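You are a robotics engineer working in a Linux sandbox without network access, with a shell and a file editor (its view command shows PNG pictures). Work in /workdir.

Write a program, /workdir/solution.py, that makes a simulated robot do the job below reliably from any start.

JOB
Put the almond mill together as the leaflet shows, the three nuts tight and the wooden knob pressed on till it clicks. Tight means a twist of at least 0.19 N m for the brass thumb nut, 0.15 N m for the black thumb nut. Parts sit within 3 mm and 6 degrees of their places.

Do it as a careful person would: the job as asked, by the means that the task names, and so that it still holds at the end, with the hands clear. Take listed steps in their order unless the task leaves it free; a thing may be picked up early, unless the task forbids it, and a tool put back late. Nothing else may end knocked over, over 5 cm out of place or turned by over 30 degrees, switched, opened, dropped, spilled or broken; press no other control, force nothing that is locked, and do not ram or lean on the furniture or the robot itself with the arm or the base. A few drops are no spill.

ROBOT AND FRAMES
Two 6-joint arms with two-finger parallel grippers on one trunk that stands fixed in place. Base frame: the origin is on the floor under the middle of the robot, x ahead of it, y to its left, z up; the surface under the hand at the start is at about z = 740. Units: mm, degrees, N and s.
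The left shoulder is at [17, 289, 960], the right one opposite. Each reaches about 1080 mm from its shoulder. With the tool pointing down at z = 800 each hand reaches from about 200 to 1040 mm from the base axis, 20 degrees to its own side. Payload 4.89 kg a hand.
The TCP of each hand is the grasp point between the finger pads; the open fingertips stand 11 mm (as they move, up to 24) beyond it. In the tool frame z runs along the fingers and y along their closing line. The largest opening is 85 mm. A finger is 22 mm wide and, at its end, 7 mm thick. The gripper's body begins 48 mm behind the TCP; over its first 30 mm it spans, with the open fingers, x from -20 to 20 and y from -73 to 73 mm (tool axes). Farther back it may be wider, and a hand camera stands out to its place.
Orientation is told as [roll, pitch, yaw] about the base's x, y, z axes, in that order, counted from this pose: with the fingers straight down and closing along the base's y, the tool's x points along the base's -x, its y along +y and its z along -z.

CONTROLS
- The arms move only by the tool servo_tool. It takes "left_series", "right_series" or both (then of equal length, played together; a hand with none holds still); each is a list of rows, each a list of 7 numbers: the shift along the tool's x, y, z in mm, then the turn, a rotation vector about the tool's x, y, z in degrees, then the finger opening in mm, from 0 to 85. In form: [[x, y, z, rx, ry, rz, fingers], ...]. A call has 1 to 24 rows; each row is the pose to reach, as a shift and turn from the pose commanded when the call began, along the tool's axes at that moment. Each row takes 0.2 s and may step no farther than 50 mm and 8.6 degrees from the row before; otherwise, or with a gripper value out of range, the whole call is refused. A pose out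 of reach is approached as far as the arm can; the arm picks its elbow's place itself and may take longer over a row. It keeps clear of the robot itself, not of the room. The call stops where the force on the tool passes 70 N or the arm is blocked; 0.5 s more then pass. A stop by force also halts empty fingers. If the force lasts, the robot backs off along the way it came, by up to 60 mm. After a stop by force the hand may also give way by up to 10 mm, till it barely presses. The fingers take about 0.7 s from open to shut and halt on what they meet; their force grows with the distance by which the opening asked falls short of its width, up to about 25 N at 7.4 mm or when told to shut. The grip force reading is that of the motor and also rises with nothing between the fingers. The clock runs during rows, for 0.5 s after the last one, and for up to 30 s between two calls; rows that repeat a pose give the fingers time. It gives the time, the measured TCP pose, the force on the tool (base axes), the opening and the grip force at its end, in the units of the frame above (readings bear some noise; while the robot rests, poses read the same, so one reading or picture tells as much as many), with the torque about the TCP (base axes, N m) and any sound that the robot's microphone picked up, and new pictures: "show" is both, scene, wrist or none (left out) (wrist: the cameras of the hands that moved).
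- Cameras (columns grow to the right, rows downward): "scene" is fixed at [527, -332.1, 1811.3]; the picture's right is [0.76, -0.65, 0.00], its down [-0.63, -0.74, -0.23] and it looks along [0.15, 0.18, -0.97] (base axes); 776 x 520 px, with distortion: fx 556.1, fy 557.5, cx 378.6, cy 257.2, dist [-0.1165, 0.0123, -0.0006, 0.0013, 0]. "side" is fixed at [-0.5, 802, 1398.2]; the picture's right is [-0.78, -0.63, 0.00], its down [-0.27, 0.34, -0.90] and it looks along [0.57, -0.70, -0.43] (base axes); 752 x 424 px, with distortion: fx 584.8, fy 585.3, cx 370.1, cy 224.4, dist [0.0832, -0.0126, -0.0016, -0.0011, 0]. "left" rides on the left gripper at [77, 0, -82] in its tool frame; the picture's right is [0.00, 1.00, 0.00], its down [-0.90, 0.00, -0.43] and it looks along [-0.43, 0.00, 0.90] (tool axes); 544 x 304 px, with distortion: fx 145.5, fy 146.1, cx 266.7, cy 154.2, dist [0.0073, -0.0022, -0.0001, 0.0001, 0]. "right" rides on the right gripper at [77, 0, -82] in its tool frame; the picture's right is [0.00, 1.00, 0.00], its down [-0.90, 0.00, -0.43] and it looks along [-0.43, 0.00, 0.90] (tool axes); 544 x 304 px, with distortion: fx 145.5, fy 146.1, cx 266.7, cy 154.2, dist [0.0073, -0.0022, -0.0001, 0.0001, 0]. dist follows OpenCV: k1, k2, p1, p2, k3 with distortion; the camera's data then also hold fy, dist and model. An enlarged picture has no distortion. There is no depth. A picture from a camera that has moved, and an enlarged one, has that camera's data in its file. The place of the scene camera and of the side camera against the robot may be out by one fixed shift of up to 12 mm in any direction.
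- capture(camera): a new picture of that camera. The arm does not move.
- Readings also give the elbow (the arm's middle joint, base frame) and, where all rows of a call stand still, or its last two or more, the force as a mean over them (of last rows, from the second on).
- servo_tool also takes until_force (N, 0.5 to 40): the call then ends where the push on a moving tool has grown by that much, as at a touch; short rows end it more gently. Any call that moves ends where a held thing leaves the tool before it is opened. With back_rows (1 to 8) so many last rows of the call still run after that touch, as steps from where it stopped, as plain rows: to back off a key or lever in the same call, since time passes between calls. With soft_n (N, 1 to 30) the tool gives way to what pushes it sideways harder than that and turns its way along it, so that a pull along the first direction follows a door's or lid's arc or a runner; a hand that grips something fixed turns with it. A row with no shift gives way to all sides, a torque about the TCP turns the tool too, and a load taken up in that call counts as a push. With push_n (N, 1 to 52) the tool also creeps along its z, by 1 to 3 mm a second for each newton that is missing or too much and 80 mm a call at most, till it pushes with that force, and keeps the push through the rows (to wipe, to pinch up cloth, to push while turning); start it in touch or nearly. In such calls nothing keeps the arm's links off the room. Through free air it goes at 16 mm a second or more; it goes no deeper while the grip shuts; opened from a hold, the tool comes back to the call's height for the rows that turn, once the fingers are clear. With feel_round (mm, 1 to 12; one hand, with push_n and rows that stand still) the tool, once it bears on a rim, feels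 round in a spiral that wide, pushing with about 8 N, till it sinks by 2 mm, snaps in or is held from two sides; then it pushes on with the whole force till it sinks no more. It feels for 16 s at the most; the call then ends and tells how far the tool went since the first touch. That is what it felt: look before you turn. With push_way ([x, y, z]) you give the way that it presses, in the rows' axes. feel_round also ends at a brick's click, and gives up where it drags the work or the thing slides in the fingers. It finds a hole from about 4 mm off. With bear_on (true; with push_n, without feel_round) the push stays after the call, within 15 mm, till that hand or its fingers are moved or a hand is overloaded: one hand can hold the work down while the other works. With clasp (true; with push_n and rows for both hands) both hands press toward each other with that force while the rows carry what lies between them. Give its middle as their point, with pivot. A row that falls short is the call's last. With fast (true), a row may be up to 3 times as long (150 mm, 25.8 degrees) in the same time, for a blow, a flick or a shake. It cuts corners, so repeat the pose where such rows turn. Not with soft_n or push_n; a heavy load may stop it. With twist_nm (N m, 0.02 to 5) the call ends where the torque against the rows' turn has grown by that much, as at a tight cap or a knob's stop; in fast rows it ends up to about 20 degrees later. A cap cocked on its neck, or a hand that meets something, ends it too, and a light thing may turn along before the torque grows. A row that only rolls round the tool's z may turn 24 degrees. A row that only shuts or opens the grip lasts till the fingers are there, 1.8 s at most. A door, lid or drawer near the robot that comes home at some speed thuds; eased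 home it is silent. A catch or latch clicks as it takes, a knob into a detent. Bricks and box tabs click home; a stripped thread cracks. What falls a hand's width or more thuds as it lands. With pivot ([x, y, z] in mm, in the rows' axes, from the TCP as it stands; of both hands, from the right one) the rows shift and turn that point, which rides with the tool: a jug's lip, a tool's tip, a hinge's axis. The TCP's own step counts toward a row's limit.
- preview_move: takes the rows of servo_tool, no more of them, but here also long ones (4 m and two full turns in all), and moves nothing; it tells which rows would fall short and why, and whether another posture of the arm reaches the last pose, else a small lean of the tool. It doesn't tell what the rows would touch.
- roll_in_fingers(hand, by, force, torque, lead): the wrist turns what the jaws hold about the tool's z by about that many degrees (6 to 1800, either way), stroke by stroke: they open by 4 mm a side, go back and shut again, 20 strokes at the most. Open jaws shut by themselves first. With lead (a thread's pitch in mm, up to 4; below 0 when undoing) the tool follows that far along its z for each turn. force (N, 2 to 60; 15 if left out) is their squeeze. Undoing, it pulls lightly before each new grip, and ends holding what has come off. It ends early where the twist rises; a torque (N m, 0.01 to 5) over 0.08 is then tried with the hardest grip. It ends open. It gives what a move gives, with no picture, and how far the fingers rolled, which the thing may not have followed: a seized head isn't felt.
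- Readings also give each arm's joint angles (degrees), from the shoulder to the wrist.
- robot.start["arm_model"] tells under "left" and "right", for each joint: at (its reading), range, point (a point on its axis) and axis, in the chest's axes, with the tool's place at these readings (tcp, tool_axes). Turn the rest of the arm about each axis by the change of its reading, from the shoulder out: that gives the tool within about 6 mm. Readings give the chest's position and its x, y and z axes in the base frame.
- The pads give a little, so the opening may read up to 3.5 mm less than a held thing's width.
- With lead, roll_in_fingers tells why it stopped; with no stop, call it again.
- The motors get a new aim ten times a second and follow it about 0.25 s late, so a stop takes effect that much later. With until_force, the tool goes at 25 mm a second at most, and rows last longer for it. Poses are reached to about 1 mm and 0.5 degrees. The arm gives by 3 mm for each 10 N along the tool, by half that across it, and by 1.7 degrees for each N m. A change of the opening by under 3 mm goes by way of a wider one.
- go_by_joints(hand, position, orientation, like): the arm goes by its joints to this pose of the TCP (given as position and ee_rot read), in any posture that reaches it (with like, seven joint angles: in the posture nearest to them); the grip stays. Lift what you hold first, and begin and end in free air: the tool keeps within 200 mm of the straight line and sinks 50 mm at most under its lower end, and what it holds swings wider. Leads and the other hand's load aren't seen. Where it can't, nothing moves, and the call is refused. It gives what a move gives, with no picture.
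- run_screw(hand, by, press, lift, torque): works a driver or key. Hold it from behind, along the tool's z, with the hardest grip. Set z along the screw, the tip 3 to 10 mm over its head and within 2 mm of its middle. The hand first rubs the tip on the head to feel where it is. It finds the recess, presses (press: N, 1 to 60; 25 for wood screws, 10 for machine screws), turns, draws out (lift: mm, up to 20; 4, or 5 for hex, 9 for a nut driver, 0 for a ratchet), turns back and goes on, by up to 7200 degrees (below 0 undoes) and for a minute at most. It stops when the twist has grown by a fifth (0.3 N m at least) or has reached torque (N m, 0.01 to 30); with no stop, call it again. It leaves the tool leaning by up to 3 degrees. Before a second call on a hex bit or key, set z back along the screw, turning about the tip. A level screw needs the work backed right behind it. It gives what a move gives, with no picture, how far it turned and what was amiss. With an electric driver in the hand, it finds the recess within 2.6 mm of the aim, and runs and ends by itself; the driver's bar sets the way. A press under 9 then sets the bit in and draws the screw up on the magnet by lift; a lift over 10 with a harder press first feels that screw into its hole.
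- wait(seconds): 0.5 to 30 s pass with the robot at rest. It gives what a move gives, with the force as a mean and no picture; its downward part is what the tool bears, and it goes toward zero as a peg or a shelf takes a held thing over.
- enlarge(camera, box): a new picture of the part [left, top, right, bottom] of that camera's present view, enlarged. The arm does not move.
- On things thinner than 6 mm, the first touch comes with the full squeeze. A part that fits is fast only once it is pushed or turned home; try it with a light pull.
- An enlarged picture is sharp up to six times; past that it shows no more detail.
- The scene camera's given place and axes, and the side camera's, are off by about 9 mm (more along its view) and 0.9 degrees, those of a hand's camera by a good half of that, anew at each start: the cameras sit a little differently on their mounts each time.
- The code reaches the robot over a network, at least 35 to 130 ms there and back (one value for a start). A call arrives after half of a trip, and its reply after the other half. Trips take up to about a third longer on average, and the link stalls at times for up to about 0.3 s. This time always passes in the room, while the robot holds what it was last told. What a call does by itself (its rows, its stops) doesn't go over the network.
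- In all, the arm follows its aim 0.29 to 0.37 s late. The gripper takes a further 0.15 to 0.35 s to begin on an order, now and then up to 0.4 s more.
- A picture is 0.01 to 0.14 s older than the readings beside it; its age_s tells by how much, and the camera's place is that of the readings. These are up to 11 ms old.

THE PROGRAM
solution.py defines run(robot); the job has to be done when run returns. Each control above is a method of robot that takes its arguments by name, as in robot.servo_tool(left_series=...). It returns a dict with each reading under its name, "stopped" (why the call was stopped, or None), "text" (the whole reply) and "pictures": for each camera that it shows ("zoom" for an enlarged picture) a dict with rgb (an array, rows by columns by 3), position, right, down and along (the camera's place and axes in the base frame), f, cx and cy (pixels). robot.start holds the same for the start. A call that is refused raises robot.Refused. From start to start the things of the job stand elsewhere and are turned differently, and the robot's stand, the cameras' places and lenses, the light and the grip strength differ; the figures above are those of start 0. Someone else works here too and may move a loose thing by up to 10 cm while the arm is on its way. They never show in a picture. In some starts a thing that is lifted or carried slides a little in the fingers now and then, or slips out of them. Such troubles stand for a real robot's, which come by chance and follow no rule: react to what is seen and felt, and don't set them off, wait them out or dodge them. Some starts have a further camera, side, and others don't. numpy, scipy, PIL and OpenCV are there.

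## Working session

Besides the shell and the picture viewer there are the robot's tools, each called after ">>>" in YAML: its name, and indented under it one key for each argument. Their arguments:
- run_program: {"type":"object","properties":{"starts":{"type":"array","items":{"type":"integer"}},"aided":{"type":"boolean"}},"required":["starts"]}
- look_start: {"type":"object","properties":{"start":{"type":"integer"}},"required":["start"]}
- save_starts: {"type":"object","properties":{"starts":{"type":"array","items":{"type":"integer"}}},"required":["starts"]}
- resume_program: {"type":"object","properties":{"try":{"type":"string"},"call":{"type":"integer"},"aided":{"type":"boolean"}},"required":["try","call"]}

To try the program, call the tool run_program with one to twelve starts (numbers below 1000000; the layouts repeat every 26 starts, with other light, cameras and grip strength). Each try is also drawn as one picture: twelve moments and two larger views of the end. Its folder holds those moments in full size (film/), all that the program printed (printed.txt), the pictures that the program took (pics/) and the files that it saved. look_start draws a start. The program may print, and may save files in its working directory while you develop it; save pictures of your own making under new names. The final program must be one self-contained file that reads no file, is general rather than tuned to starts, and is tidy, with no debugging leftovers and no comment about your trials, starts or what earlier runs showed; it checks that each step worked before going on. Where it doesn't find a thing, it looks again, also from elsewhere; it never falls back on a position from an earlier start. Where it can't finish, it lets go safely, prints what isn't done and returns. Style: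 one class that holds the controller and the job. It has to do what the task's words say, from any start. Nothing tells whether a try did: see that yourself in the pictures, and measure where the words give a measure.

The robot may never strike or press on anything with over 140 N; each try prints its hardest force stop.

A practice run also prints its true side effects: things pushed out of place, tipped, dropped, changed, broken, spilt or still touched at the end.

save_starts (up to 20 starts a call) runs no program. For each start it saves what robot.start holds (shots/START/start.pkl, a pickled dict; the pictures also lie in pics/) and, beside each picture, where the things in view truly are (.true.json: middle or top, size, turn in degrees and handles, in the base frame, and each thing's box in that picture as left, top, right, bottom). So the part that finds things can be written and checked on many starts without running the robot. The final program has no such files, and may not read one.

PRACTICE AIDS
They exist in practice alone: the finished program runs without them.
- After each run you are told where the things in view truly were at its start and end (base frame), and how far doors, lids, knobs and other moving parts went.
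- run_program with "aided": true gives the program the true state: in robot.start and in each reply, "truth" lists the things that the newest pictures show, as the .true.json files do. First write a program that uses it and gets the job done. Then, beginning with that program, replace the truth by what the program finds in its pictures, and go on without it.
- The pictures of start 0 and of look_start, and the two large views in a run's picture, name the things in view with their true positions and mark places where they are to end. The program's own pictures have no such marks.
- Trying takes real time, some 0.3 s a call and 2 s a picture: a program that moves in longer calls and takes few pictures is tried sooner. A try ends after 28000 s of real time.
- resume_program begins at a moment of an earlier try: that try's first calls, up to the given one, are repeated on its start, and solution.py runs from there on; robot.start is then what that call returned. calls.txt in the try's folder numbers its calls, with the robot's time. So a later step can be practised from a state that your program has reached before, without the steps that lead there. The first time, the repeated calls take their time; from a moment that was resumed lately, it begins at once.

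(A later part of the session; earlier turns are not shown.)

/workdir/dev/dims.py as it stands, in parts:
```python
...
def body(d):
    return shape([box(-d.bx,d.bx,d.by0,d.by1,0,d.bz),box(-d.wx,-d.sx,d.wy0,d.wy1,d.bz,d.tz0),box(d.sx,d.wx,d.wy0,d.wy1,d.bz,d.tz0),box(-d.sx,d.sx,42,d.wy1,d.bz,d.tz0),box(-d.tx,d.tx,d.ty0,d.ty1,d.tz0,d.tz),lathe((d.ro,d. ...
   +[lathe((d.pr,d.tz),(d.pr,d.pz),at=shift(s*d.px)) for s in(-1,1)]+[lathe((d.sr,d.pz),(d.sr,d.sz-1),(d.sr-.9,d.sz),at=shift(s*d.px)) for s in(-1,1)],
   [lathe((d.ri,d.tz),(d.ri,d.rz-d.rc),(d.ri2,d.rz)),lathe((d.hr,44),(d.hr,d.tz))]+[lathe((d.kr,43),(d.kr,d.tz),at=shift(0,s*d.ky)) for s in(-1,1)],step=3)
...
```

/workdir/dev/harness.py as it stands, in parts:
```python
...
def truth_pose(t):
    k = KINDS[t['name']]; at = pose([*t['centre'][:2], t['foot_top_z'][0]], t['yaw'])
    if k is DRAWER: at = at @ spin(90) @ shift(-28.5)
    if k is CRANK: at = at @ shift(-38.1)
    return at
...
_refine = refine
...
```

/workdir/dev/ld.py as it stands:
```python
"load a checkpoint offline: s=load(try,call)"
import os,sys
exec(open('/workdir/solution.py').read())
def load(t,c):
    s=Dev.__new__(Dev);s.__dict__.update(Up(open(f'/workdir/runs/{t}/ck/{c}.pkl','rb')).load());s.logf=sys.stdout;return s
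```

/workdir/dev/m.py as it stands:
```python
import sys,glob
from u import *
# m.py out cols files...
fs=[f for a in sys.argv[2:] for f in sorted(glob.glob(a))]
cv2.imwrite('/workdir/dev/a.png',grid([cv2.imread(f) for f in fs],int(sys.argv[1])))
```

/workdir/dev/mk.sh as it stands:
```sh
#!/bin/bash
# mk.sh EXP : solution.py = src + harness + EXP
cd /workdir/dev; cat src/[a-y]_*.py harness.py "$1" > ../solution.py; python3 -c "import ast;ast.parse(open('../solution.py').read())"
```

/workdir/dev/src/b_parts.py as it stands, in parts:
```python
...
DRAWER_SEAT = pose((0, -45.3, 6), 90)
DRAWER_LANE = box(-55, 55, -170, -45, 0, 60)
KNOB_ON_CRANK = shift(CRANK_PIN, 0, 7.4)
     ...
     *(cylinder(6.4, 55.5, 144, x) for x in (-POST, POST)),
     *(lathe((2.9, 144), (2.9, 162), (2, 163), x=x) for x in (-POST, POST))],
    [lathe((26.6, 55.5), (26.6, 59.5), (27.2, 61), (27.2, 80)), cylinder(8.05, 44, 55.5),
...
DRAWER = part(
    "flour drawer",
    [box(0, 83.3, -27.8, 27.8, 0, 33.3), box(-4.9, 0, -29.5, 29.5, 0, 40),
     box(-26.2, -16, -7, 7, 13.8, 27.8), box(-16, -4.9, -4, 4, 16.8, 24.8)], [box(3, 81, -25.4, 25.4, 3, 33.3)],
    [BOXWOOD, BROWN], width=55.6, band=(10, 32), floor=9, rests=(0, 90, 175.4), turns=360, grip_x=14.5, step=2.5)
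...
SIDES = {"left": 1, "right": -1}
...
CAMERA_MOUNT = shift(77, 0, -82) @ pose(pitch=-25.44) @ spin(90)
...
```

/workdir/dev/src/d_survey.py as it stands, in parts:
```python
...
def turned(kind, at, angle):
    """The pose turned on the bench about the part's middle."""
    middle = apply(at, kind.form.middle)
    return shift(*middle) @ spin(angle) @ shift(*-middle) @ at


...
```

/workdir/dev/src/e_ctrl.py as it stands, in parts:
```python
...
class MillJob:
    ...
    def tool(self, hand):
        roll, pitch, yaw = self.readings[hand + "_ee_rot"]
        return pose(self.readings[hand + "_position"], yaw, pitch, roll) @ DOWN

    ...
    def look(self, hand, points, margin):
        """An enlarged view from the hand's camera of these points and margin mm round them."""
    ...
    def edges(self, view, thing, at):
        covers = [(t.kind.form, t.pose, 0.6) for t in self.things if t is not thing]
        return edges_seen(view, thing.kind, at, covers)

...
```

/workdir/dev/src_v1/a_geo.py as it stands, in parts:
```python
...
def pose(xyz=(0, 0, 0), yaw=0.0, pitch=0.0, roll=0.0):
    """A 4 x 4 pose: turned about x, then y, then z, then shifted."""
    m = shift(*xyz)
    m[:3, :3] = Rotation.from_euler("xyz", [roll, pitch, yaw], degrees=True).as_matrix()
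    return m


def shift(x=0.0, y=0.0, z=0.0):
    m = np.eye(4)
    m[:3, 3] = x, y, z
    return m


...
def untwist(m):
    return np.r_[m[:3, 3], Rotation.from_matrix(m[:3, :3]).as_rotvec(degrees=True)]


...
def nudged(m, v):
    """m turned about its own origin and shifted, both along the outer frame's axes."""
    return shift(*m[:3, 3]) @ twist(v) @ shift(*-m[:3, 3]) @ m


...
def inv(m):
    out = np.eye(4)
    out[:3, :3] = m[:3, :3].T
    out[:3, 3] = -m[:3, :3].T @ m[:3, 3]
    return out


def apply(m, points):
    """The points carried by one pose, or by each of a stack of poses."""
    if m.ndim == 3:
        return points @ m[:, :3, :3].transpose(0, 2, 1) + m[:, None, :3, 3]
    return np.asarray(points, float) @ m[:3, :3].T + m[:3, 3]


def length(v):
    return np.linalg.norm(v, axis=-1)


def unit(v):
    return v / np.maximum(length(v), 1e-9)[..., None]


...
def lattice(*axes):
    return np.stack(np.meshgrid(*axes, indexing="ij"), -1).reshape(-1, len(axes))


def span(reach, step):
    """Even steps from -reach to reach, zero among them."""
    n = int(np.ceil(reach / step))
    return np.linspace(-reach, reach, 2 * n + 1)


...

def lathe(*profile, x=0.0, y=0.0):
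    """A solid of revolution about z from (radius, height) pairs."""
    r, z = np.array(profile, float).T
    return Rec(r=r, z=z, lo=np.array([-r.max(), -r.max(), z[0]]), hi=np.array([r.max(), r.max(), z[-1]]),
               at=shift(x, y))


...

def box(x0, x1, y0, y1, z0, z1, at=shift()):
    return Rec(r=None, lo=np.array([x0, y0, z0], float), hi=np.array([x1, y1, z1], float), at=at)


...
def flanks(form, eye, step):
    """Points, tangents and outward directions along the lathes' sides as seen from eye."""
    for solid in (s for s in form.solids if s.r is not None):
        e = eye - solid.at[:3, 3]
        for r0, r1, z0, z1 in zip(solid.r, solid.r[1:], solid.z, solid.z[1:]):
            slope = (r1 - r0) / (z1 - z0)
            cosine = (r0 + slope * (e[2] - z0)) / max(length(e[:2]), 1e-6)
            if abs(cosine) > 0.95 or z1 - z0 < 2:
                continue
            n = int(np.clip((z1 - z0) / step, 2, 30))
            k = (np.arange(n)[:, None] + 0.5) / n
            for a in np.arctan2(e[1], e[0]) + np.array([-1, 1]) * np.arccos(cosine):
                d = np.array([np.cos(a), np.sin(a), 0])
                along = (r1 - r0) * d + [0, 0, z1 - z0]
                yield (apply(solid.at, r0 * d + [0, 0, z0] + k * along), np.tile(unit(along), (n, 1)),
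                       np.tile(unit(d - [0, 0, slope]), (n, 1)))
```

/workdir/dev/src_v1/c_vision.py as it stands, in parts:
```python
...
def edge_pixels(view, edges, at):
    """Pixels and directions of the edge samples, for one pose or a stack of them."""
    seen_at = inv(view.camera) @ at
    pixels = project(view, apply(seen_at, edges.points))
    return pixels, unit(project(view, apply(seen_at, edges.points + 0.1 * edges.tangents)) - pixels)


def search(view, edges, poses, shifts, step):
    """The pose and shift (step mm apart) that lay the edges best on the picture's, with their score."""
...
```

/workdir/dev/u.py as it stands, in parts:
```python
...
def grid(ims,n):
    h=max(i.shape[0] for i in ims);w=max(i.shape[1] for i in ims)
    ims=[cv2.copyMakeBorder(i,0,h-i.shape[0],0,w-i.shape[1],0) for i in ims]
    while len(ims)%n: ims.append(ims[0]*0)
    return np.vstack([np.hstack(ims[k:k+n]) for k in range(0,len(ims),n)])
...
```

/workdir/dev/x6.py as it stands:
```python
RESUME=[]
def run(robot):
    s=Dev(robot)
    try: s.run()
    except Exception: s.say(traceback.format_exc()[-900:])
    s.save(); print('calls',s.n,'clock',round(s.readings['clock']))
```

View /workdir/dev/a.png

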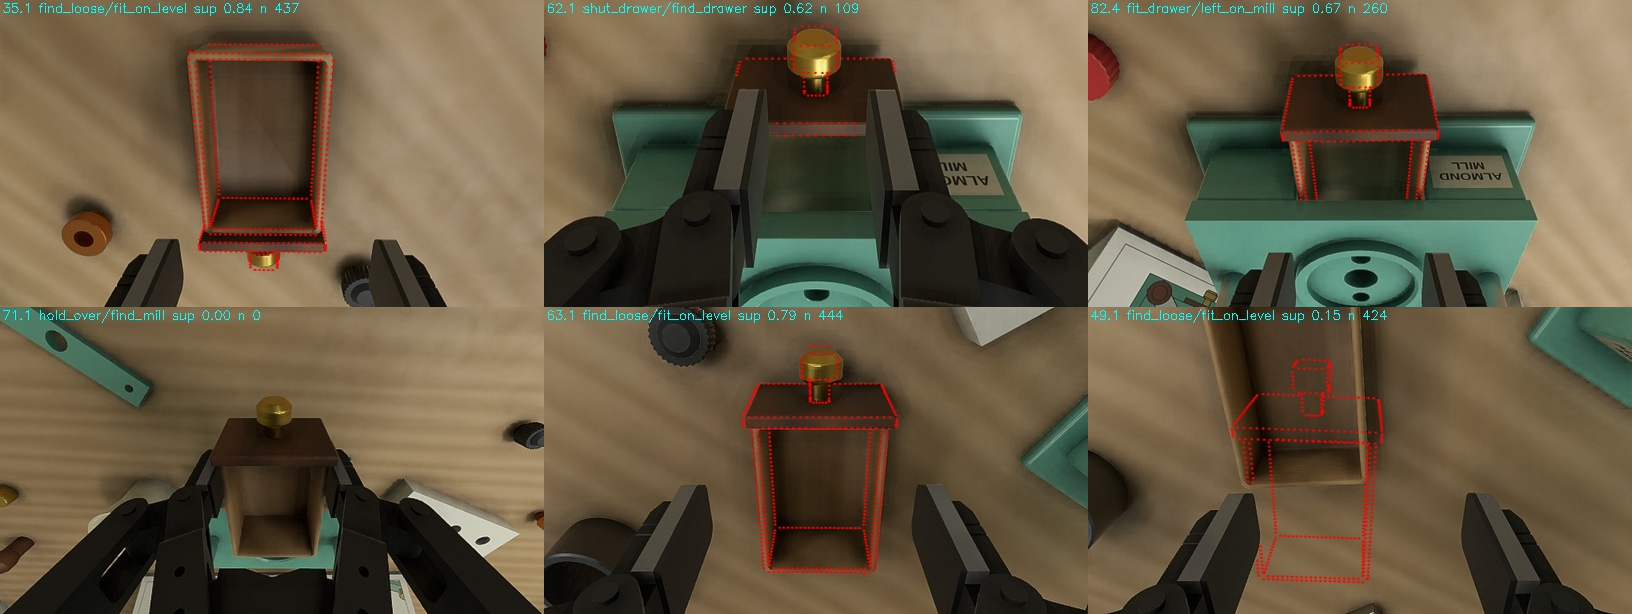

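```bash
cd /workdir/dev; for n in 0 1 4 12; do echo == $n; grep "^  fit .*calibrate" ../runs/017_start$n/log.txt | awk '{k=$2; sub(/\..*/,"",k); n[k]++; if (n[k]>12) print}' | cut -c1-150; done; sed -n '/^14 t/,/^33 t/p' ../runs/017_start0/log.txt | grep travel | cut -c1-140; grep "find_mill sup\|find_loose" ../runs/017_start0/log.txt | grep "^  fit" | cut -c1-140| sed -n '7,30p'
```

```text
== 0
  fit 22.13 locate_mill/calibrate sup 0.85 n 731 [-0.02  0.01  0.36 -0.   -0.02 -0.  ] -> [743.49 -94.21 740.51] -23.6
  fit 22.14 locate_mill/calibrate sup 0.83 n 841 [ 0.29  0.07 -0.23  0.07 -0.13 -0.08] -> [743.8  -94.28 739.92] -23.7
  fit 22.15 locate_mill/calibrate sup 0.93 n 783 [-0.1   0.05  0.17  0.01 -0.06  0.07] -> [743.44 -94.14 740.32] -23.6
  fit 22.16 locate_mill/calibrate sup 0.85 n 860 [ 0.16 -0.05 -0.02  0.01 -0.1   0.01] -> [743.63 -94.35 740.13] -23.6
  fit 32.13 locate_mill/calibrate sup 0.89 n 693 [-0.04 -0.31  0.13 -0.15  0.05  0.06] -> [743.23 -94.66 740.46] -23.8
  fit 32.14 locate_mill/calibrate sup 0.79 n 1096 [ 0.31  0.85 -0.49  0.4  -0.18 -0.17] -> [744.02 -93.74 739.84] -24.0
  fit 32.15 locate_mill/calibrate sup 0.89 n 694 [ 0.03 -0.17  0.53  0.03 -0.08  0.  ] -> [743.35 -94.55 740.86] -23.8
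  fit 32.16 locate_mill/calibrate sup 0.84 n 856 [ 0.02  0.17  0.39  0.14 -0.08  0.07] -> [743.47 -94.24 740.73] -23.8
== 1
  fit 22.13 locate_mill/calibrate sup 0.93 n 692 [-0.23 -0.18  0.28 -0.01  0.03  0.05] -> [ 654.72 -169.45  740.52] -90.0
  fit 22.14 locate_mill/calibrate sup 0.85 n 1087 [ 0.21 -0.01  0.05  0.01 -0.03 -0.05] -> [ 654.89 -169.89  740.3 ] -90.1
  fit 22.15 locate_mill/calibrate sup 0.94 n 853 [ 0.22  0.07 -0.18  0.09 -0.07 -0.02] -> [ 654.97 -169.91  740.06] -90.0
  fit 22.16 locate_mill/calibrate sup 0.90 n 967 [-0.12  0.35  0.3   0.12 -0.01  0.02] -> [ 655.25 -169.56  740.54] -90.0
  fit 32.13 locate_mill/calibrate sup 0.90 n 731 [ 0.06 -0.35  0.56 -0.06 -0.1  -0.02] -> [ 654.82 -169.8   740.96] -90.1
  fit 32.14 locate_mill/calibrate sup 0.90 n 977 [ 0.35  0.66 -0.09  0.23 -0.06 -0.01] -> [ 655.82 -170.09  740.31] -90.1
  fit 32.15 locate_mill/calibrate sup 0.89 n 740 [-0.2  -0.06  0.39  0.04 -0.01 -0.03] -> [ 655.11 -169.53  740.79] -90.1
  fit 32.16 locate_mill/calibrate sup 0.84 n 917 [-0.05  0.13 -0.14  0.09  0.05  0.05] -> [ 655.29 -169.69  740.26] -90.0
== 4
  fit 22.13 locate_mill/calibrate sup 0.89 n 687 [-0.22  0.28  0.67  0.2   0.03  0.03] -> [ 675.72 -135.08  741.01] -44.3
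  fit 22.14 locate_mill/calibrate sup 0.80 n 1045 [ 0.46 -0.15 -0.74  0.02  0.05 -0.12] -> [ 675.92 -135.86  739.6 ] -44.5
  fit 22.15 locate_mill/calibrate sup 0.90 n 797 [-0.03  0.29  0.22  0.11 -0.17 -0.01] -> [ 675.87 -135.21  740.55] -44.4
  fit 22.16 locate_mill/calibrate sup 0.86 n 883 [ 0.07 -0.06  0.39  0.01 -0.03  0.1 ] -> [ 675.7  -135.53  740.73] -44.2
  fit 32.13 locate_mill/calibrate sup 0.91 n 698 [-0.21  0.25  0.2   0.07  0.    0.09] -> [ 675.78 -135.13  740.12] -44.0
  fit 32.14 locate_mill/calibrate sup 0.82 n 1065 [-0.12 -0.36 -0.02 -0.07  0.   -0.02] -> [ 675.42 -135.64  739.9 ] -44.1
  fit 32.15 locate_mill/calibrate sup 0.92 n 695 [ 0.28 -0.12 -0.35  0.05 -0.12 -0.05] -> [ 675.87 -135.74  739.58] -44.1
  fit 32.16 locate_mill/calibrate sup 0.85 n 1051 [ 0.22  0.47  0.02  0.19 -0.04 -0.02] -> [ 676.24 -135.27  739.94] -44.1
== 12
  fit 22.13 locate_mill/calibrate sup 0.93 n 844 [ 0.03  0.03  0.02  0.11 -0.03 -0.04] -> [773.58 -58.64 740.06] -76.0
  fit 22.14 locate_mill/calibrate sup 0.82 n 1091 [ 0.09  0.07  0.09  0.02 -0.08  0.04] -> [773.63 -58.68 740.14] -75.9
  fit 22.15 locate_mill/calibrate sup 0.92 n 879 [ 0.14  0.08  0.17  0.09 -0.07 -0.05] -> [773.66 -58.73 740.22] -76.0
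  fit 22.16 locate_mill/calibrate sup 0.85 n 1060 [-0.03  0.11 -0.22  0.05 -0.03  0.05] -> [773.65 -58.55 739.83] -75.9
  fit 32.13 locate_mill/calibrate sup 0.90 n 727 [ 0.09  0.12  0.04  0.11 -0.09 -0.02] -> [773.74 -58.68 740.04] -76.2
  fit 32.14 locate_mill/calibrate sup 0.88 n 950 [ 0.08  0.15 -0.18  0.11 -0.05  0.02] -> [773.77 -58.66 739.82] -76.1
  fit 32.15 locate_mill/calibrate sup 0.92 n 749 [-0.05  0.    0.44  0.03 -0.02 -0.  ] -> [773.59 -58.57 740.44] -76.1
  fit 32.16 locate_mill/calibrate sup 0.84 n 930 [-0.02  0.14 -0.26  0.15  0.07  0.  ] -> [773.74 -58.57 739.74] -76.1
14 t36 survey/locate_mill/find_body/park/travel   R [270.7, -291.2, 1060.1] [0.0, 0.0, 0.0] F[0.3, -0.3, 0.9] T[0.01, 0.03, -0.01] w84.9  
15 t40 survey/locate_mill/calibrate/views_round_body/travel   L [719.6, -47.5, 969.7] [-9.5, 3.4, 81.6] F[-0.1, 0.4, 0.8] T[0.04, 0.03, 0.02
17 t43 survey/locate_mill/calibrate/views_round_body/travel   L [681.0, -45.3, 960.4] [-19.2, -30.0, 6.6] F[-0.7, -1.3, 0.4] T[0.02, -0.02, 
19 t47 survey/locate_mill/calibrate/views_round_body/travel   L [728.0, -113.9, 977.9] [5.2, -8.2, -63.7] F[-0.5, 0.3, 0.4] T[-0.02, -0.03, 
21 t50 survey/locate_mill/calibrate/views_round_body/travel   L [650.0, -87.2, 952.9] [23.7, 8.7, -136.1] F[0.5, 0.6, 0.4] T[0.02, 0.0, -0.0
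23 t58 survey/locate_mill/park/travel   L [287.8, 273.9, 1055.9] [-0.7, -1.0, -6.7] F[0.1, -0.3, 0.9] T[0.0, -0.02, 0.0] w85.2  
24 t59 survey/locate_mill/park/travel   L [269.7, 289.4, 1059.3] [0.0, 0.0, -0.2] F[0.6, 0.5, 0.6] T[0.01, 0.01, -0.03] w85.2  
25 t63 survey/locate_mill/calibrate/views_round_body/travel   R [724.1, -65.2, 973.8] [0.3, -0.1, 125.2] F[-0.4, 1.5, -0.2] T[-0.04, 0.0, 0.
27 t67 survey/locate_mill/calibrate/views_round_body/travel   R [665.3, -97.6, 961.1] [-19.3, -30.1, 50.3] F[0.1, 0.5, 0.1] T[0.01, 0.02, -0
29 t70 survey/locate_mill/calibrate/views_round_body/travel   R [776.5, -106.4, 975.6] [0.1, 0.2, -19.6] F[0.0, 0.5, -0.1] T[-0.03, 0.01, -0
31 t75 survey/locate_mill/calibrate/views_round_body/travel   R [670.9, -147.2, 952.6] [23.7, 8.1, -93.0] F[-0.1, -0.2, 0.4] T[0.0, 0.0, -0.
33 t82 survey/locate_mill/park/travel   R [269.0, -289.4, 1059.5] [0.1, -0.2, 0.0] F[0.2, -0.1, -0.1] T[0.0, 0.0, -0.01] w84.9  
  fit 69.1 hold_over/find_mill sup 0.64 n 319 [ 0.02  0.08 -0.  ] -> [743.41 -94.31 740.34] -23.9
  fit 87.1 find_drawer/find_mill sup 0.52 n 316 [ 0.02  0.04 -0.  ] -> [743.43 -94.27 740.34] -23.9
  fit 87.2 find_drawer/find_mill sup 0.87 n 316 [ 0.14 -0.2   0.18] -> [745.15 -92.9  740.34] -23.7
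  fit 106.1 look_over/find_mill sup 0.67 n 599 [-0.07 -0.09  0.  ] -> [745.07 -92.99 740.34] -23.7
  fit 109.1 find_drawer/find_mill sup 0.76 n 301 [-0.01 -0.04 -0.  ] -> [745.07 -93.02 740.34] -23.7
  fit 128.1 look_over/find_mill sup 0.71 n 575 [-0.1  -0.09 -0.  ] -> [744.97 -93.12 740.34] -23.7
  fit 131.1 find_drawer/find_mill sup 0.78 n 309 [ 0.   -0.01 -0.  ] -> [744.97 -93.13 740.34] -23.7
  fit 150.1 look_over/find_mill sup 0.61 n 607 [-0.1  -0.11  0.  ] -> [744.87 -93.23 740.34] -23.7
  fit 153.1 find_drawer/find_mill sup 0.80 n 310 [ 0.03 -0.   -0.  ] -> [744.89 -93.24 740.34] -23.7
```

```bash
cd /workdir/dev; sed -n '/^34 t/,/^52 t/p' ../runs/017_start12/log.txt | cut -c1-200; cat ../runs/017_start12/calls.txt | sed -n '36,40p' | cut -c1-300; ls ../runs/017_start12/pics | head -30 | tr '\n' ' '
```

```text
34 t85 fit_drawer/slide_drawer_in/fetch/take/travel   L [527.3, 31.0, 829.8] [0.0, 0.2, -26.9] F[-0.1, -0.4, -0.5] T[0.01, -0.03, 0.04] w67.2  
35 t85 fit_drawer/slide_drawer_in/fetch/take/find_loose/look enlarge    
  fit 35.1 find_loose/fit_on_level sup 0.54 n 440 [-0.16 -0.1  -0.01  0.11] -> [539.59  24.62 739.99] 154.7
  fit 35.2 find_loose/fit_on_level sup 0.57 n 409 [-0.3   0.09  0.    0.16] -> [469.68  61.42 740.  ] -26.6
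36 t87 fit_drawer/slide_drawer_in/fetch/take/close_on   L [526.9, 30.7, 806.2] [0.4, -0.2, -25.4] F[0.1, 0.3, 0.2] T[-0.01, 0.0, 0.01] w67.2  
37 t89 fit_drawer/slide_drawer_in/fetch/take/close_on/touch  {'until_force': 8} L [525.7, 33.1, 768.6] [0.0, 0.1, -25.4] F[0.3, -0.4, 0.1] T[-0.05, 0.01, -0.01] w67.2  
38 t91 fit_drawer/slide_drawer_in/fetch/take/close_on/set_fingers   L [525.8, 33.0, 768.8] [0.0, 0.1, -25.4] F[-1.3, 0.0, 2.4] T[0.04, 0.02, -0.01] w56.3  
39 t92 fit_drawer/slide_drawer_in/fetch/take   L [525.5, 33.3, 802.9] [0.0, 0.1, -25.4] F[-0.1, -1.1, -0.4] T[0.01, -0.01, 0.0] w56.3  
40 t92 fit_drawer/slide_drawer_in/fetch/take/check_hold/look enlarge    
  fit 40.1 check_hold/fit_near sup 0.51 n 392 [-0.37 -0.    0.08 -0.01  0.01] -> [540.34  26.25 774.02] 154.6
  fit 40.2 check_hold/fit_near sup 0.57 n 390 [ 0.19  0.   -0.23 -0.12 -0.02] -> [542.05  25.44 773.55] 154.6
  hold flour drawer [-0.37 -0.    0.08  0.   -0.01 -0.01] 0.51 [-1.22  0.01  1.15 -0.   -2.12  0.02] 0.57 T[-0.61 -0.35 -0.09] yaw -2 tilt 0
41 t97 fit_drawer/slide_drawer_in/hold_over/travel   L [657.2, -86.5, 834.4] [0.4, 0.0, -166.1] F[-0.2, -0.3, -0.6] T[-0.01, 0.02, 0.01] w56.3  
42 t97 fit_drawer/slide_drawer_in/hold_over/find_mill/look enlarge    
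  fit 42.1 hold_over/find_mill sup 0.93 n 370 [0.15 0.06 0.02] -> [773.75 -58.56 740.  ] -76.1
43 t97 fit_drawer/slide_drawer_in/hold_over/check_hold/look enlarge    
  fit 43.1 check_hold/fit_near sup 0.61 n 393 [-0.36 -0.    0.07 -0.01 -0.01] -> [640.9  -90.74 805.48] 13.9
  fit 43.2 check_hold/fit_near sup 0.62 n 394 [ 0.03  0.    0.21  0.64 -0.05] -> [640.92 -90.74 805.14] 13.9
  hold flour drawer [-0.36  0.    0.07 -0.   -0.01  0.01] 0.61 [-0.67  0.01  0.22  0.    0.64  0.05] 0.62 T[-0.13  0.73 -0.55] yaw -2 tilt 0
44 t99 fit_drawer/slide_drawer_in/hold_over/tare wait {'seconds': 0.5}   
45 t100 fit_drawer/slide_drawer_in   L [658.3, -86.7, 821.6] [-0.3, 0.3, -166.2] F[0.2, 0.9, -1.7] T[0.03, 0.0, 0.01] w56.3  
46 t102 fit_drawer/slide_drawer_in/advance/touch  {'until_force': 6} L [657.6, -85.8, 778.6] [-0.3, 0.3, -166.2] F[0.4, 0.6, -0.5] T[0.0, -0.01, -0.01] w56.3  
47 t104 fit_drawer/slide_drawer_in/feel_past/aim   L [660.8, -86.6, 777.5] [0.3, -0.1, -166.1] F[0.0, -0.3, -0.1] T[0.01, -0.02, -0.02] w56.3  
48 t104 fit_drawer/slide_drawer_in/feel_past/aim   L [663.0, -86.5, 777.0] [0.3, 0.0, -166.1] F[-0.2, -0.1, -0.5] T[0.03, -0.03, -0.04] w56.3  
49 t105 fit_drawer/slide_drawer_in/feel_past/aim   L [660.8, -86.3, 777.2] [0.3, 0.0, -166.2] F[-0.4, -0.2, -0.1] T[0.01, -0.04, 0.01] w56.3  
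50 t107 fit_drawer/slide_drawer_in/feel_past/probe   L [665.4, -84.5, 777.0] [0.3, 0.0, -166.3] F[-2.5, -0.7, 0.5] T[0.04, -0.04, -0.06] w56.3  
51 t108 fit_drawer/slide_drawer_in/feel_past/probe   L [665.6, -84.5, 777.0] [0.3, -0.1, -166.4] F[-9.1, 0.5, 0.3] T[0.01, 0.0, -0.1] w56.3  
  caught flour drawer 51 83.3 [0. 0. 0. 0. 0. 0.] 82.8 [-9.8  0.7  0.8] T[-79.65 -18.5   -0.2 ] yaw -2 tilt 0
52 t109 fit_drawer/slide_drawer_in/feel_past   L [661.8, -85.5, 776.9] [0.3, 0.0, -166.2] F[-1.1, -0.9, -0.2] T[-0.05, 0.0, 0.01] w56.3  
36 86.8 s servo_tool
37 89.0 s servo_tool
38 91.2 s servo_tool
39 92.5 s servo_tool
40 92.6 s enlarge
000_left.json 000_left.png 000_right.json 000_right.png 000_scene.json 000_scene.png 000_side.json 000_side.png 003_zoom.json 003_zoom.png 004_zoom.json 004_zoom.png 005_zoom.json 005_zoom.png 006_zoom.json 006_zoom.png 007_zoom.json 007_zoom.png 008_zoom.json 008_zoom.png 009_zoom.json 009_zoom.png 010_zoom.json 010_zoom.png 012_zoom.json 012_zoom.png 015_zoom.json 015_zoom.png 019_zoom.json 019_zoom.png 
```

```bash
cd /workdir/dev; ls ../runs/017_start0/pics | grep png | tr '\n' ' '; echo; cat ../runs/017_start0/pics/010_zoom.json | head -c 900; echo; grep -c enlarge ../runs/017_start0/calls.txt; grep enlarge ../runs/017_start0/calls.txt | cut -d' ' -f1 | tr '\n' ' '; python3 m.py 3 ../runs/017_start0/fit/069_1.jpg ../runs/017_start0/fit/087_[12].jpg ../runs/017_start12/fit/035_[12].jpg ../runs/017_start12/fit/043_1.jpg
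```

```text
000_left.png 000_right.png 000_scene.png 000_side.png 003_zoom.png 005_zoom.png 006_zoom.png 007_zoom.png 008_zoom.png 009_zoom.png 010_zoom.png 011_zoom.png 012_zoom.png 015_zoom.png 019_zoom.png 021_zoom.png 024_zoom.png 026_zoom.png 031_zoom.png 034_zoom.png 036_zoom.png 039_zoom.png 044_zoom.png 050_zoom.png 052_zoom.png 059_zoom.png 064_zoom.png 065_zoom.png 066_zoom.png 067_zoom.png 068_zoom.png 069_zoom.png 070_zoom.png 071_zoom.png 072_zoom.png 075_zoom.png 080_zoom.png 083_zoom.png 084_zoom.png 103_zoom.png 104_zoom.png 113_zoom.png 115_zoom.png 116_zoom.png 117_zoom.png 118_zoom.png 119_zoom.png 120_zoom.png 121_zoom.png 122_zoom.png 125_zoom.png 126_zoom.png 128_zoom.png 129_zoom.png 138_zoom.png 139_zoom.png 140_zoom.png 141_zoom.png 142_zoom.png 143_zoom.png 144_zoom.png 145_zoom.png 146_zoom.png 149_zoom.png 150_zoom.png 152_zoom.png 153_zoom.png 161_zoom.png 162_zoom.png 163_zoom.png 164_zoom.png 165_zoom.png 166_zoom.png 168_zoom.png 169_zoom.png 170_zoom.png 173_zoom.png 174_zoom.png 176_zoom.png 177_zoom.png 
{"position": [527.0, -332.1, 1811.3], "right": [0.764, -0.6453, 0.0], "down": [-0.6273, -0.7427, -0.2345], "along": [0.1513, 0.1792, -0.9721], "f": 1371.8, "cx": -299.0, "cy": 695.4, "age_s": 0.022}
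76
3 4 5 6 7 8 9 10 11 13 16 18 20 22 26 28 30 32 35 40 42 48 52 53 54 55 56 57 58 59 60 62 67 69 70 87 88 96 97 98 99 100 101 102 103 104 106 107 109 110 118 119 120 121 122 123 124 125 126 128 129 131 132 140 141 142 143 144 145 146 147 148 150 151 153 154 
```

View /workdir/dev/a.png

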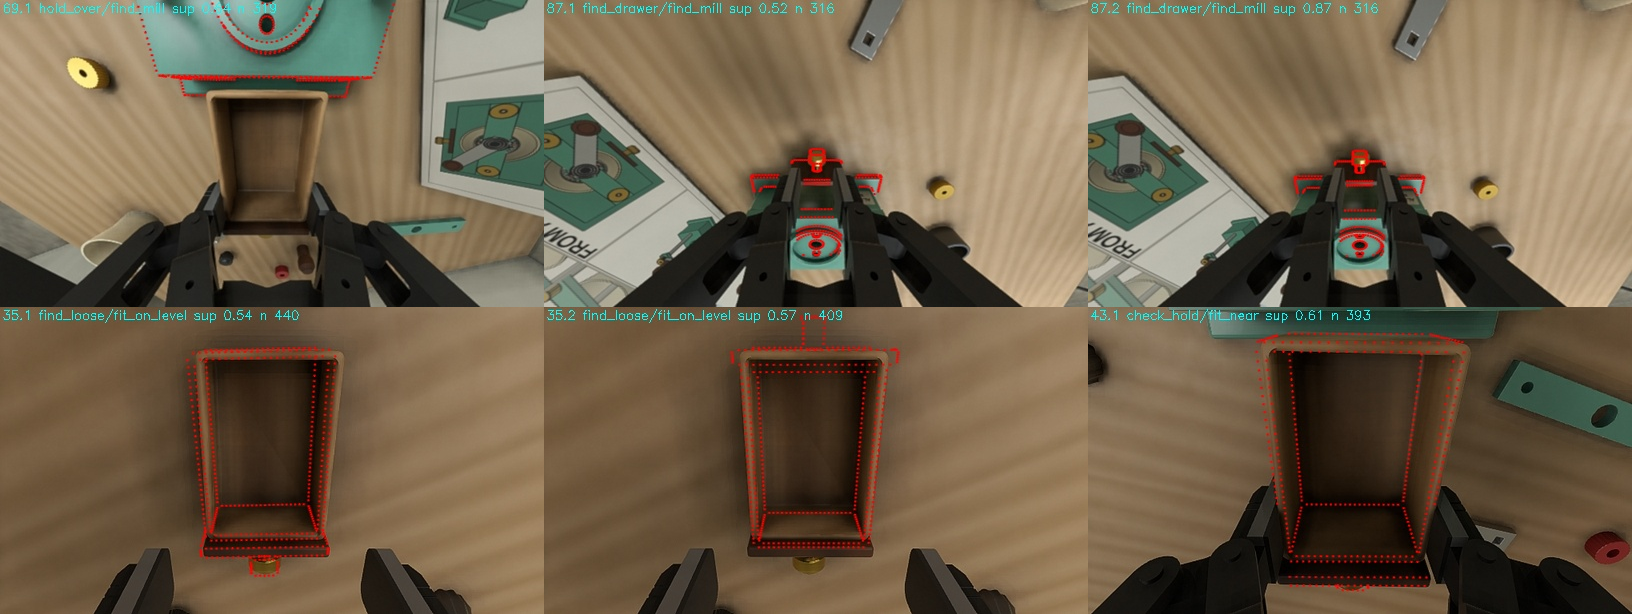

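```bash
cd /workdir/dev; cat >> ld.py <<'EOF'
def picture(t,c):
    calls=[int(l.split()[0]) for l in open(f'/workdir/runs/{t}/calls.txt') if 'enlarge' in l and l.split()[0].isdigit()]
    fs=sorted(glob.glob(f'/workdir/runs/{t}/pics/*_zoom.png'),key=lambda f:int(os.path.basename(f).split('_')[0]))
    f=fs[calls.index(c)-len(calls)];p=json.load(open(f[:-4]+'.json'));p['rgb']=cv2.imread(f)[...,::-1];return p
def replay(t,c):
    "state just after enlarge call c; its look() returns that picture"
    s=load(t,c-1);p=picture(t,c);s.n=c
    s.call=lambda *a,**k:dict(pictures={'zoom':p});s.hand=min(SIDES,key=lambda h:length((s.tool(h)@s.mount[h])[:3,3]-p['position']))
    s.view=s.look(s.hand,np.zeros((1,3)),0);s.p=p;return s
def tpose(s,kind,near=None):
    c=[truth_pose(t) for t in load(s.t,s.n).readings['truth'] if t['name']==kind.name];return c
EOF
cat > e4.py <<'EOF'
exec(open('/workdir/dev/ld.py').read())
for t,cs,ref in(('017_start0',(69,87,106,109,128),67),('017_start4',(43,61,81,84),40),('017_start12',(42,),40)):
    at=load(t,ref).body.pose
    for c in cs:
        s=replay(t,c);v=s.view;s.things=[s.body]+[x for x in s.things if x.kind is DRAWER];e=s.edges(v,s.body,at)
        a=search(v,e,[at],lattice(span(4,.5),span(4,.5),[0]),.5)[0]
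        f=_refine(v,e,lambda x:nudged(a,[*x[:2],0,0,0,x[2]]),[2,2,1],(3,2,2,2));g=_refine(v,e,lambda x:nudged(a,x),[2,2,2,1,1,1],(3,2,2,2))
        R=s.tool(s.hand)[:3,:3]
        print(t,c,s.hand,'f',s.p['f'],'xy',(f.pose-at)[:3,3],'tool',R.T@(f.pose-at)[:3,3],round(f.support,2),'6dof',(g.pose-at)[:3,3],g.x[3:],round(g.support,2),'campos',v.camera[:3,3]-s.p['position'],'mount',untwist(inv(CAMERA_MOUNT)@s.mount[s.hand]))
EOF
python3 e4.py
```

```text
017_start0 69 right f 143.4 xy [0.63 0.64 0.  ] tool [ 0.83  0.32 -0.  ] 0.78 6dof [0.4  0.76 0.75] [ 0.04 -0.   -0.02] 0.83 campos [-3.58 -5.69 -4.15] mount [-1.41  2.8   7.47  0.04  0.66  0.03]
017_start0 87 right f 148.7 xy [1.71 1.46 0.  ] tool [-2.02 -0.98  0.01] 0.9 6dof [ 1.66  1.55 -0.07] [ 0.04  0.08 -0.06] 0.9 campos [ 3.34  3.7  -3.84] mount [-1.41  2.8   7.47  0.04  0.66  0.03]
017_start0 106 right f 265.0 xy [0.55 1.49 0.  ] tool [-1.49  0.09  0.54] 0.74 6dof [0.54 0.22 1.02] [-0.03  0.05  0.01] 0.78 campos [ 4.05  5.08 -1.2 ] mount [-1.41  2.8   7.47  0.04  0.66  0.03]
017_start0 109 right f 143.4 xy [1.75 1.02 0.  ] tool [-1.63 -1.2  -0.01] 0.83 6dof [1.75 0.92 0.03] [-0.05 -0.01 -0.07] 0.82 campos [ 3.35  3.26 -4.42] mount [-1.41  2.8   7.47  0.04  0.66  0.03]
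017_start0 128 right f 251.0 xy [1.02 1.03 0.  ] tool [-1.27 -0.53  0.45] 0.76 6dof [0.74 0.27 0.7 ] [-0.04  0.01 -0.04] 0.76 campos [ 3.85  5.29 -1.77] mount [-1.41  2.8   7.47  0.04  0.66  0.03]
017_start4 43 right f 143.4 xy [-0.06  0.33  0.  ] tool [ 0.19 -0.27 -0.  ] 0.94 6dof [0.1  0.46 0.16] [ 0.09 -0.17  0.03] 0.94 campos [5.74 3.98 5.78] mount [ 0.64 -4.   -7.46  0.07 -0.41 -0.04]
017_start4 61 right f 173.0 xy [0.85 0.15 0.  ] tool [-0.7 -0.5  0. ] 0.88 6dof [0.92 0.19 0.04] [ 0.06 -0.09  0.03] 0.89 campos [-5.01 -4.85  6.02] mount [ 0.64 -4.   -7.46  0.07 -0.41 -0.04]
017_start4 81 right f 286.8 xy [0.69 0.95 0.  ] tool [-1.09  0.16  0.39] 0.76 6dof [0.33 0.15 0.58] [-0.16 -0.02 -0.09] 0.75 campos [-5.54 -5.97  3.65] mount [ 0.64 -4.   -7.46  0.07 -0.41 -0.04]
017_start4 84 right f 171.0 xy [1.03 0.39 0.  ] tool [-0.98 -0.48  0.01] 0.9 6dof [0.94 0.19 0.24] [-0.01 -0.07 -0.01] 0.9 campos [-4.7  -5.25  5.76] mount [ 0.64 -4.   -7.46  0.07 -0.41 -0.04]
017_start12 42 left f 143.4 xy [0.31 0.07 0.  ] tool [0.32 0.01 0.  ] 0.92 6dof [0.77 0.16 0.51] [-0.06 -0.58 -0.07] 0.94 campos [-5.28  3.09 -6.17] mount [-4.15  0.27  7.59  0.37 -0.   -0.22]
```

```bash
cd /workdir/dev; cat > ed.py <<'EOF'
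def sub(path, old, new):
    s = open(path).read()
    assert s.count(old) == 1, (path, old, s.count(old))
    open(path, 'w').write(s.replace(old, new))
def between(path, start, end, new):
    s = open(path).read()
    a = s.index(start); b = s.index(end, a) if end else len(s)
    open(path, 'w').write(s[:a] + new + s[b:])
A,B,C,D,E,F,G=('/workdir/dev/src/'+n+'.py' for n in 'a_geo b_parts c_vision d_survey e_ctrl f_find g_job'.split());H='/workdir/dev/harness.py'
EOF
python3 - <<'EOF'
from ed import *
between(A,'def lathe(','def box(','''def lathe(*profile, at=shift()):
    """A solid of revolution about z from (radius, height) pairs."""
    r, z = np.array(profile, float).T
    return Rec(r=r, z=z, lo=np.array([-r.max(), -r.max(), z[0]]), hi=np.array([r.max(), r.max(), z[-1]]), at=at)


def cylinder(radius, z0, z1, x=0.0, y=0.0):
    return lathe((radius, z0), (radius, z1), at=shift(x, y))


''')
sub(A,'e = eye - solid.at[:3, 3]','e, axes = apply(inv(solid.at), eye), solid.at[:3, :3]')
sub(A,'''np.tile(unit(along), (n, 1)),
                       np.tile(unit(d - [0, 0, slope]), (n, 1)))''','''np.tile(axes @ unit(along), (n, 1)),
                       np.tile(axes @ unit(d - [0, 0, slope]), (n, 1)))''')
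sub(B,'(2, 163), x=x)','(2, 163), at=shift(x))')
sub(B,'''     box(-26.2, -16, -7, 7, 13.8, 27.8), box(-16, -4.9, -4, 4, 16.8, 24.8)], [box(3, 81, -25.4, 25.4, 3, 33.3)],''',
'''     lathe((4, 4.9), (4, 16), at=KNOB_AXIS), lathe((8.9, 16), (8.9, 23), (6.5, 26), at=KNOB_AXIS)],
    [box(3, 81, -25.4, 25.4, 3, 33.3)],''')
sub(B,'DRAWER_LANE = ','KNOB_AXIS = pose((0, 0, 20.8), pitch=-90)\nDRAWER_LANE = ')
EOF
./mk.sh x6.py; cat > e5.py <<'EOF'
exec(open('/workdir/dev/ld.py').read())
from u import grid
ims=[]
for t,c in(('017_start12',35),('017_start4',35),('017_start0',62),('017_start1',63),('017_start1',90),('017_start4',82)):
    s=replay(t,c);v=s.view;d=[x for x in load(t,c+1).things if x.kind is DRAWER][0];s.things=[x for x in s.things if x.kind is not DRAWER];at=d.pose
    res=[]
    for a in span(4,.5):
        p=turned(DRAWER,at,a);e=s.edges(v,d,p);p,sc=search(v,e,[p],lattice(span(4,.5),span(4,.5),[0]),.5)
        f=_refine(v,e,lambda x:nudged(p,[*x[:3],0,0,x[3]]),[2,2,.15,3],(3,2.5,2));res.append((f.support,sc,a,f))
    print(t,c,' '.join(f'{a:.1f}:{sc:.2f}/{su:.2f}' for su,sc,a,f in res));f=max(res,key=lambda r:r[0])[3]
    im=cv2.resize(v.rgb[...,::-1].astype(np.uint8),None,fx=3,fy=3,interpolation=cv2.INTER_CUBIC);q=edge_pixels(v,s.edges(v,d,f.pose),f.pose)[0]*3+1
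    im=(255*(im/255)**.7).astype(np.uint8)
    for u in q: cv2.circle(im,tuple(np.int32(u)),1,(0,0,255),-1)
    x=int(q[:,0].mean());ims.append(im[60:860,x-300:x+300])
cv2.imwrite('a.png',grid(ims,3))
EOF
python3 e5.py
```

```text
017_start12 35 -4.0:0.33/0.61 -3.5:0.35/0.76 -3.0:0.38/0.75 -2.5:0.41/0.74 -2.0:0.43/0.75 -1.5:0.43/0.74 -1.0:0.42/0.58 -0.5:0.43/0.59 0.0:0.44/0.58 0.5:0.44/0.58 1.0:0.48/0.58 1.5:0.40/0.59 2.0:0.44/0.58 2.5:0.37/0.50 3.0:0.36/0.46 3.5:0.35/0.44 4.0:0.34/0.45
017_start4 35 -4.0:0.34/0.50 -3.5:0.37/0.50 -3.0:0.41/0.63 -2.5:0.45/0.86 -2.0:0.49/0.87 -1.5:0.52/0.87 -1.0:0.51/0.87 -0.5:0.60/0.87 0.0:0.53/0.88 0.5:0.59/0.88 1.0:0.56/0.71 1.5:0.45/0.68 2.0:0.56/0.66 2.5:0.42/0.63 3.0:0.51/0.62 3.5:0.49/0.61 4.0:0.41/0.54
017_start0 62 -4.0:0.36/0.46 -3.5:0.39/0.50 -3.0:0.34/0.43 -2.5:0.43/0.79 -2.0:0.47/0.82 -1.5:0.42/0.81 -1.0:0.54/0.80 -0.5:0.57/0.81 0.0:0.56/0.81 0.5:0.46/0.52 1.0:0.48/0.52 1.5:0.48/0.54 2.0:0.48/0.54 2.5:0.47/0.55 3.0:0.47/0.49 3.5:0.45/0.51 4.0:0.43/0.52
017_start1 63 -4.0:0.32/0.49 -3.5:0.34/0.60 -3.0:0.36/0.59 -2.5:0.38/0.59 -2.0:0.34/0.81 -1.5:0.43/0.83 -1.0:0.46/0.78 -0.5:0.48/0.85 0.0:0.47/0.79 0.5:0.45/0.78 1.0:0.42/0.58 1.5:0.40/0.56 2.0:0.31/0.60 2.5:0.35/0.59 3.0:0.33/0.59 3.5:0.30/0.51 4.0:0.28/0.50
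017_start1 90 -4.0:0.25/0.38 -3.5:0.26/0.43 -3.0:0.33/0.49 -2.5:0.36/0.51 -2.0:0.38/0.81 -1.5:0.41/0.86 -1.0:0.45/0.86 -0.5:0.49/0.82 0.0:0.52/0.83 0.5:0.47/0.84 1.0:0.45/0.83 1.5:0.42/0.82 2.0:0.44/0.81 2.5:0.36/0.82 3.0:0.34/0.79 3.5:0.32/0.64 4.0:0.30/0.57
017_start4 82 -4.0:0.33/0.47 -3.5:0.35/0.47 -3.0:0.37/0.49 -2.5:0.38/0.63 -2.0:0.41/0.68 -1.5:0.43/0.79 -1.0:0.46/0.82 -0.5:0.46/0.80 0.0:0.48/0.81 0.5:0.47/0.81 1.0:0.43/0.80 1.5:0.39/0.79 2.0:0.36/0.78 2.5:0.33/0.78 3.0:0.32/0.76 3.5:0.30/0.77 4.0:0.29/0.77
```

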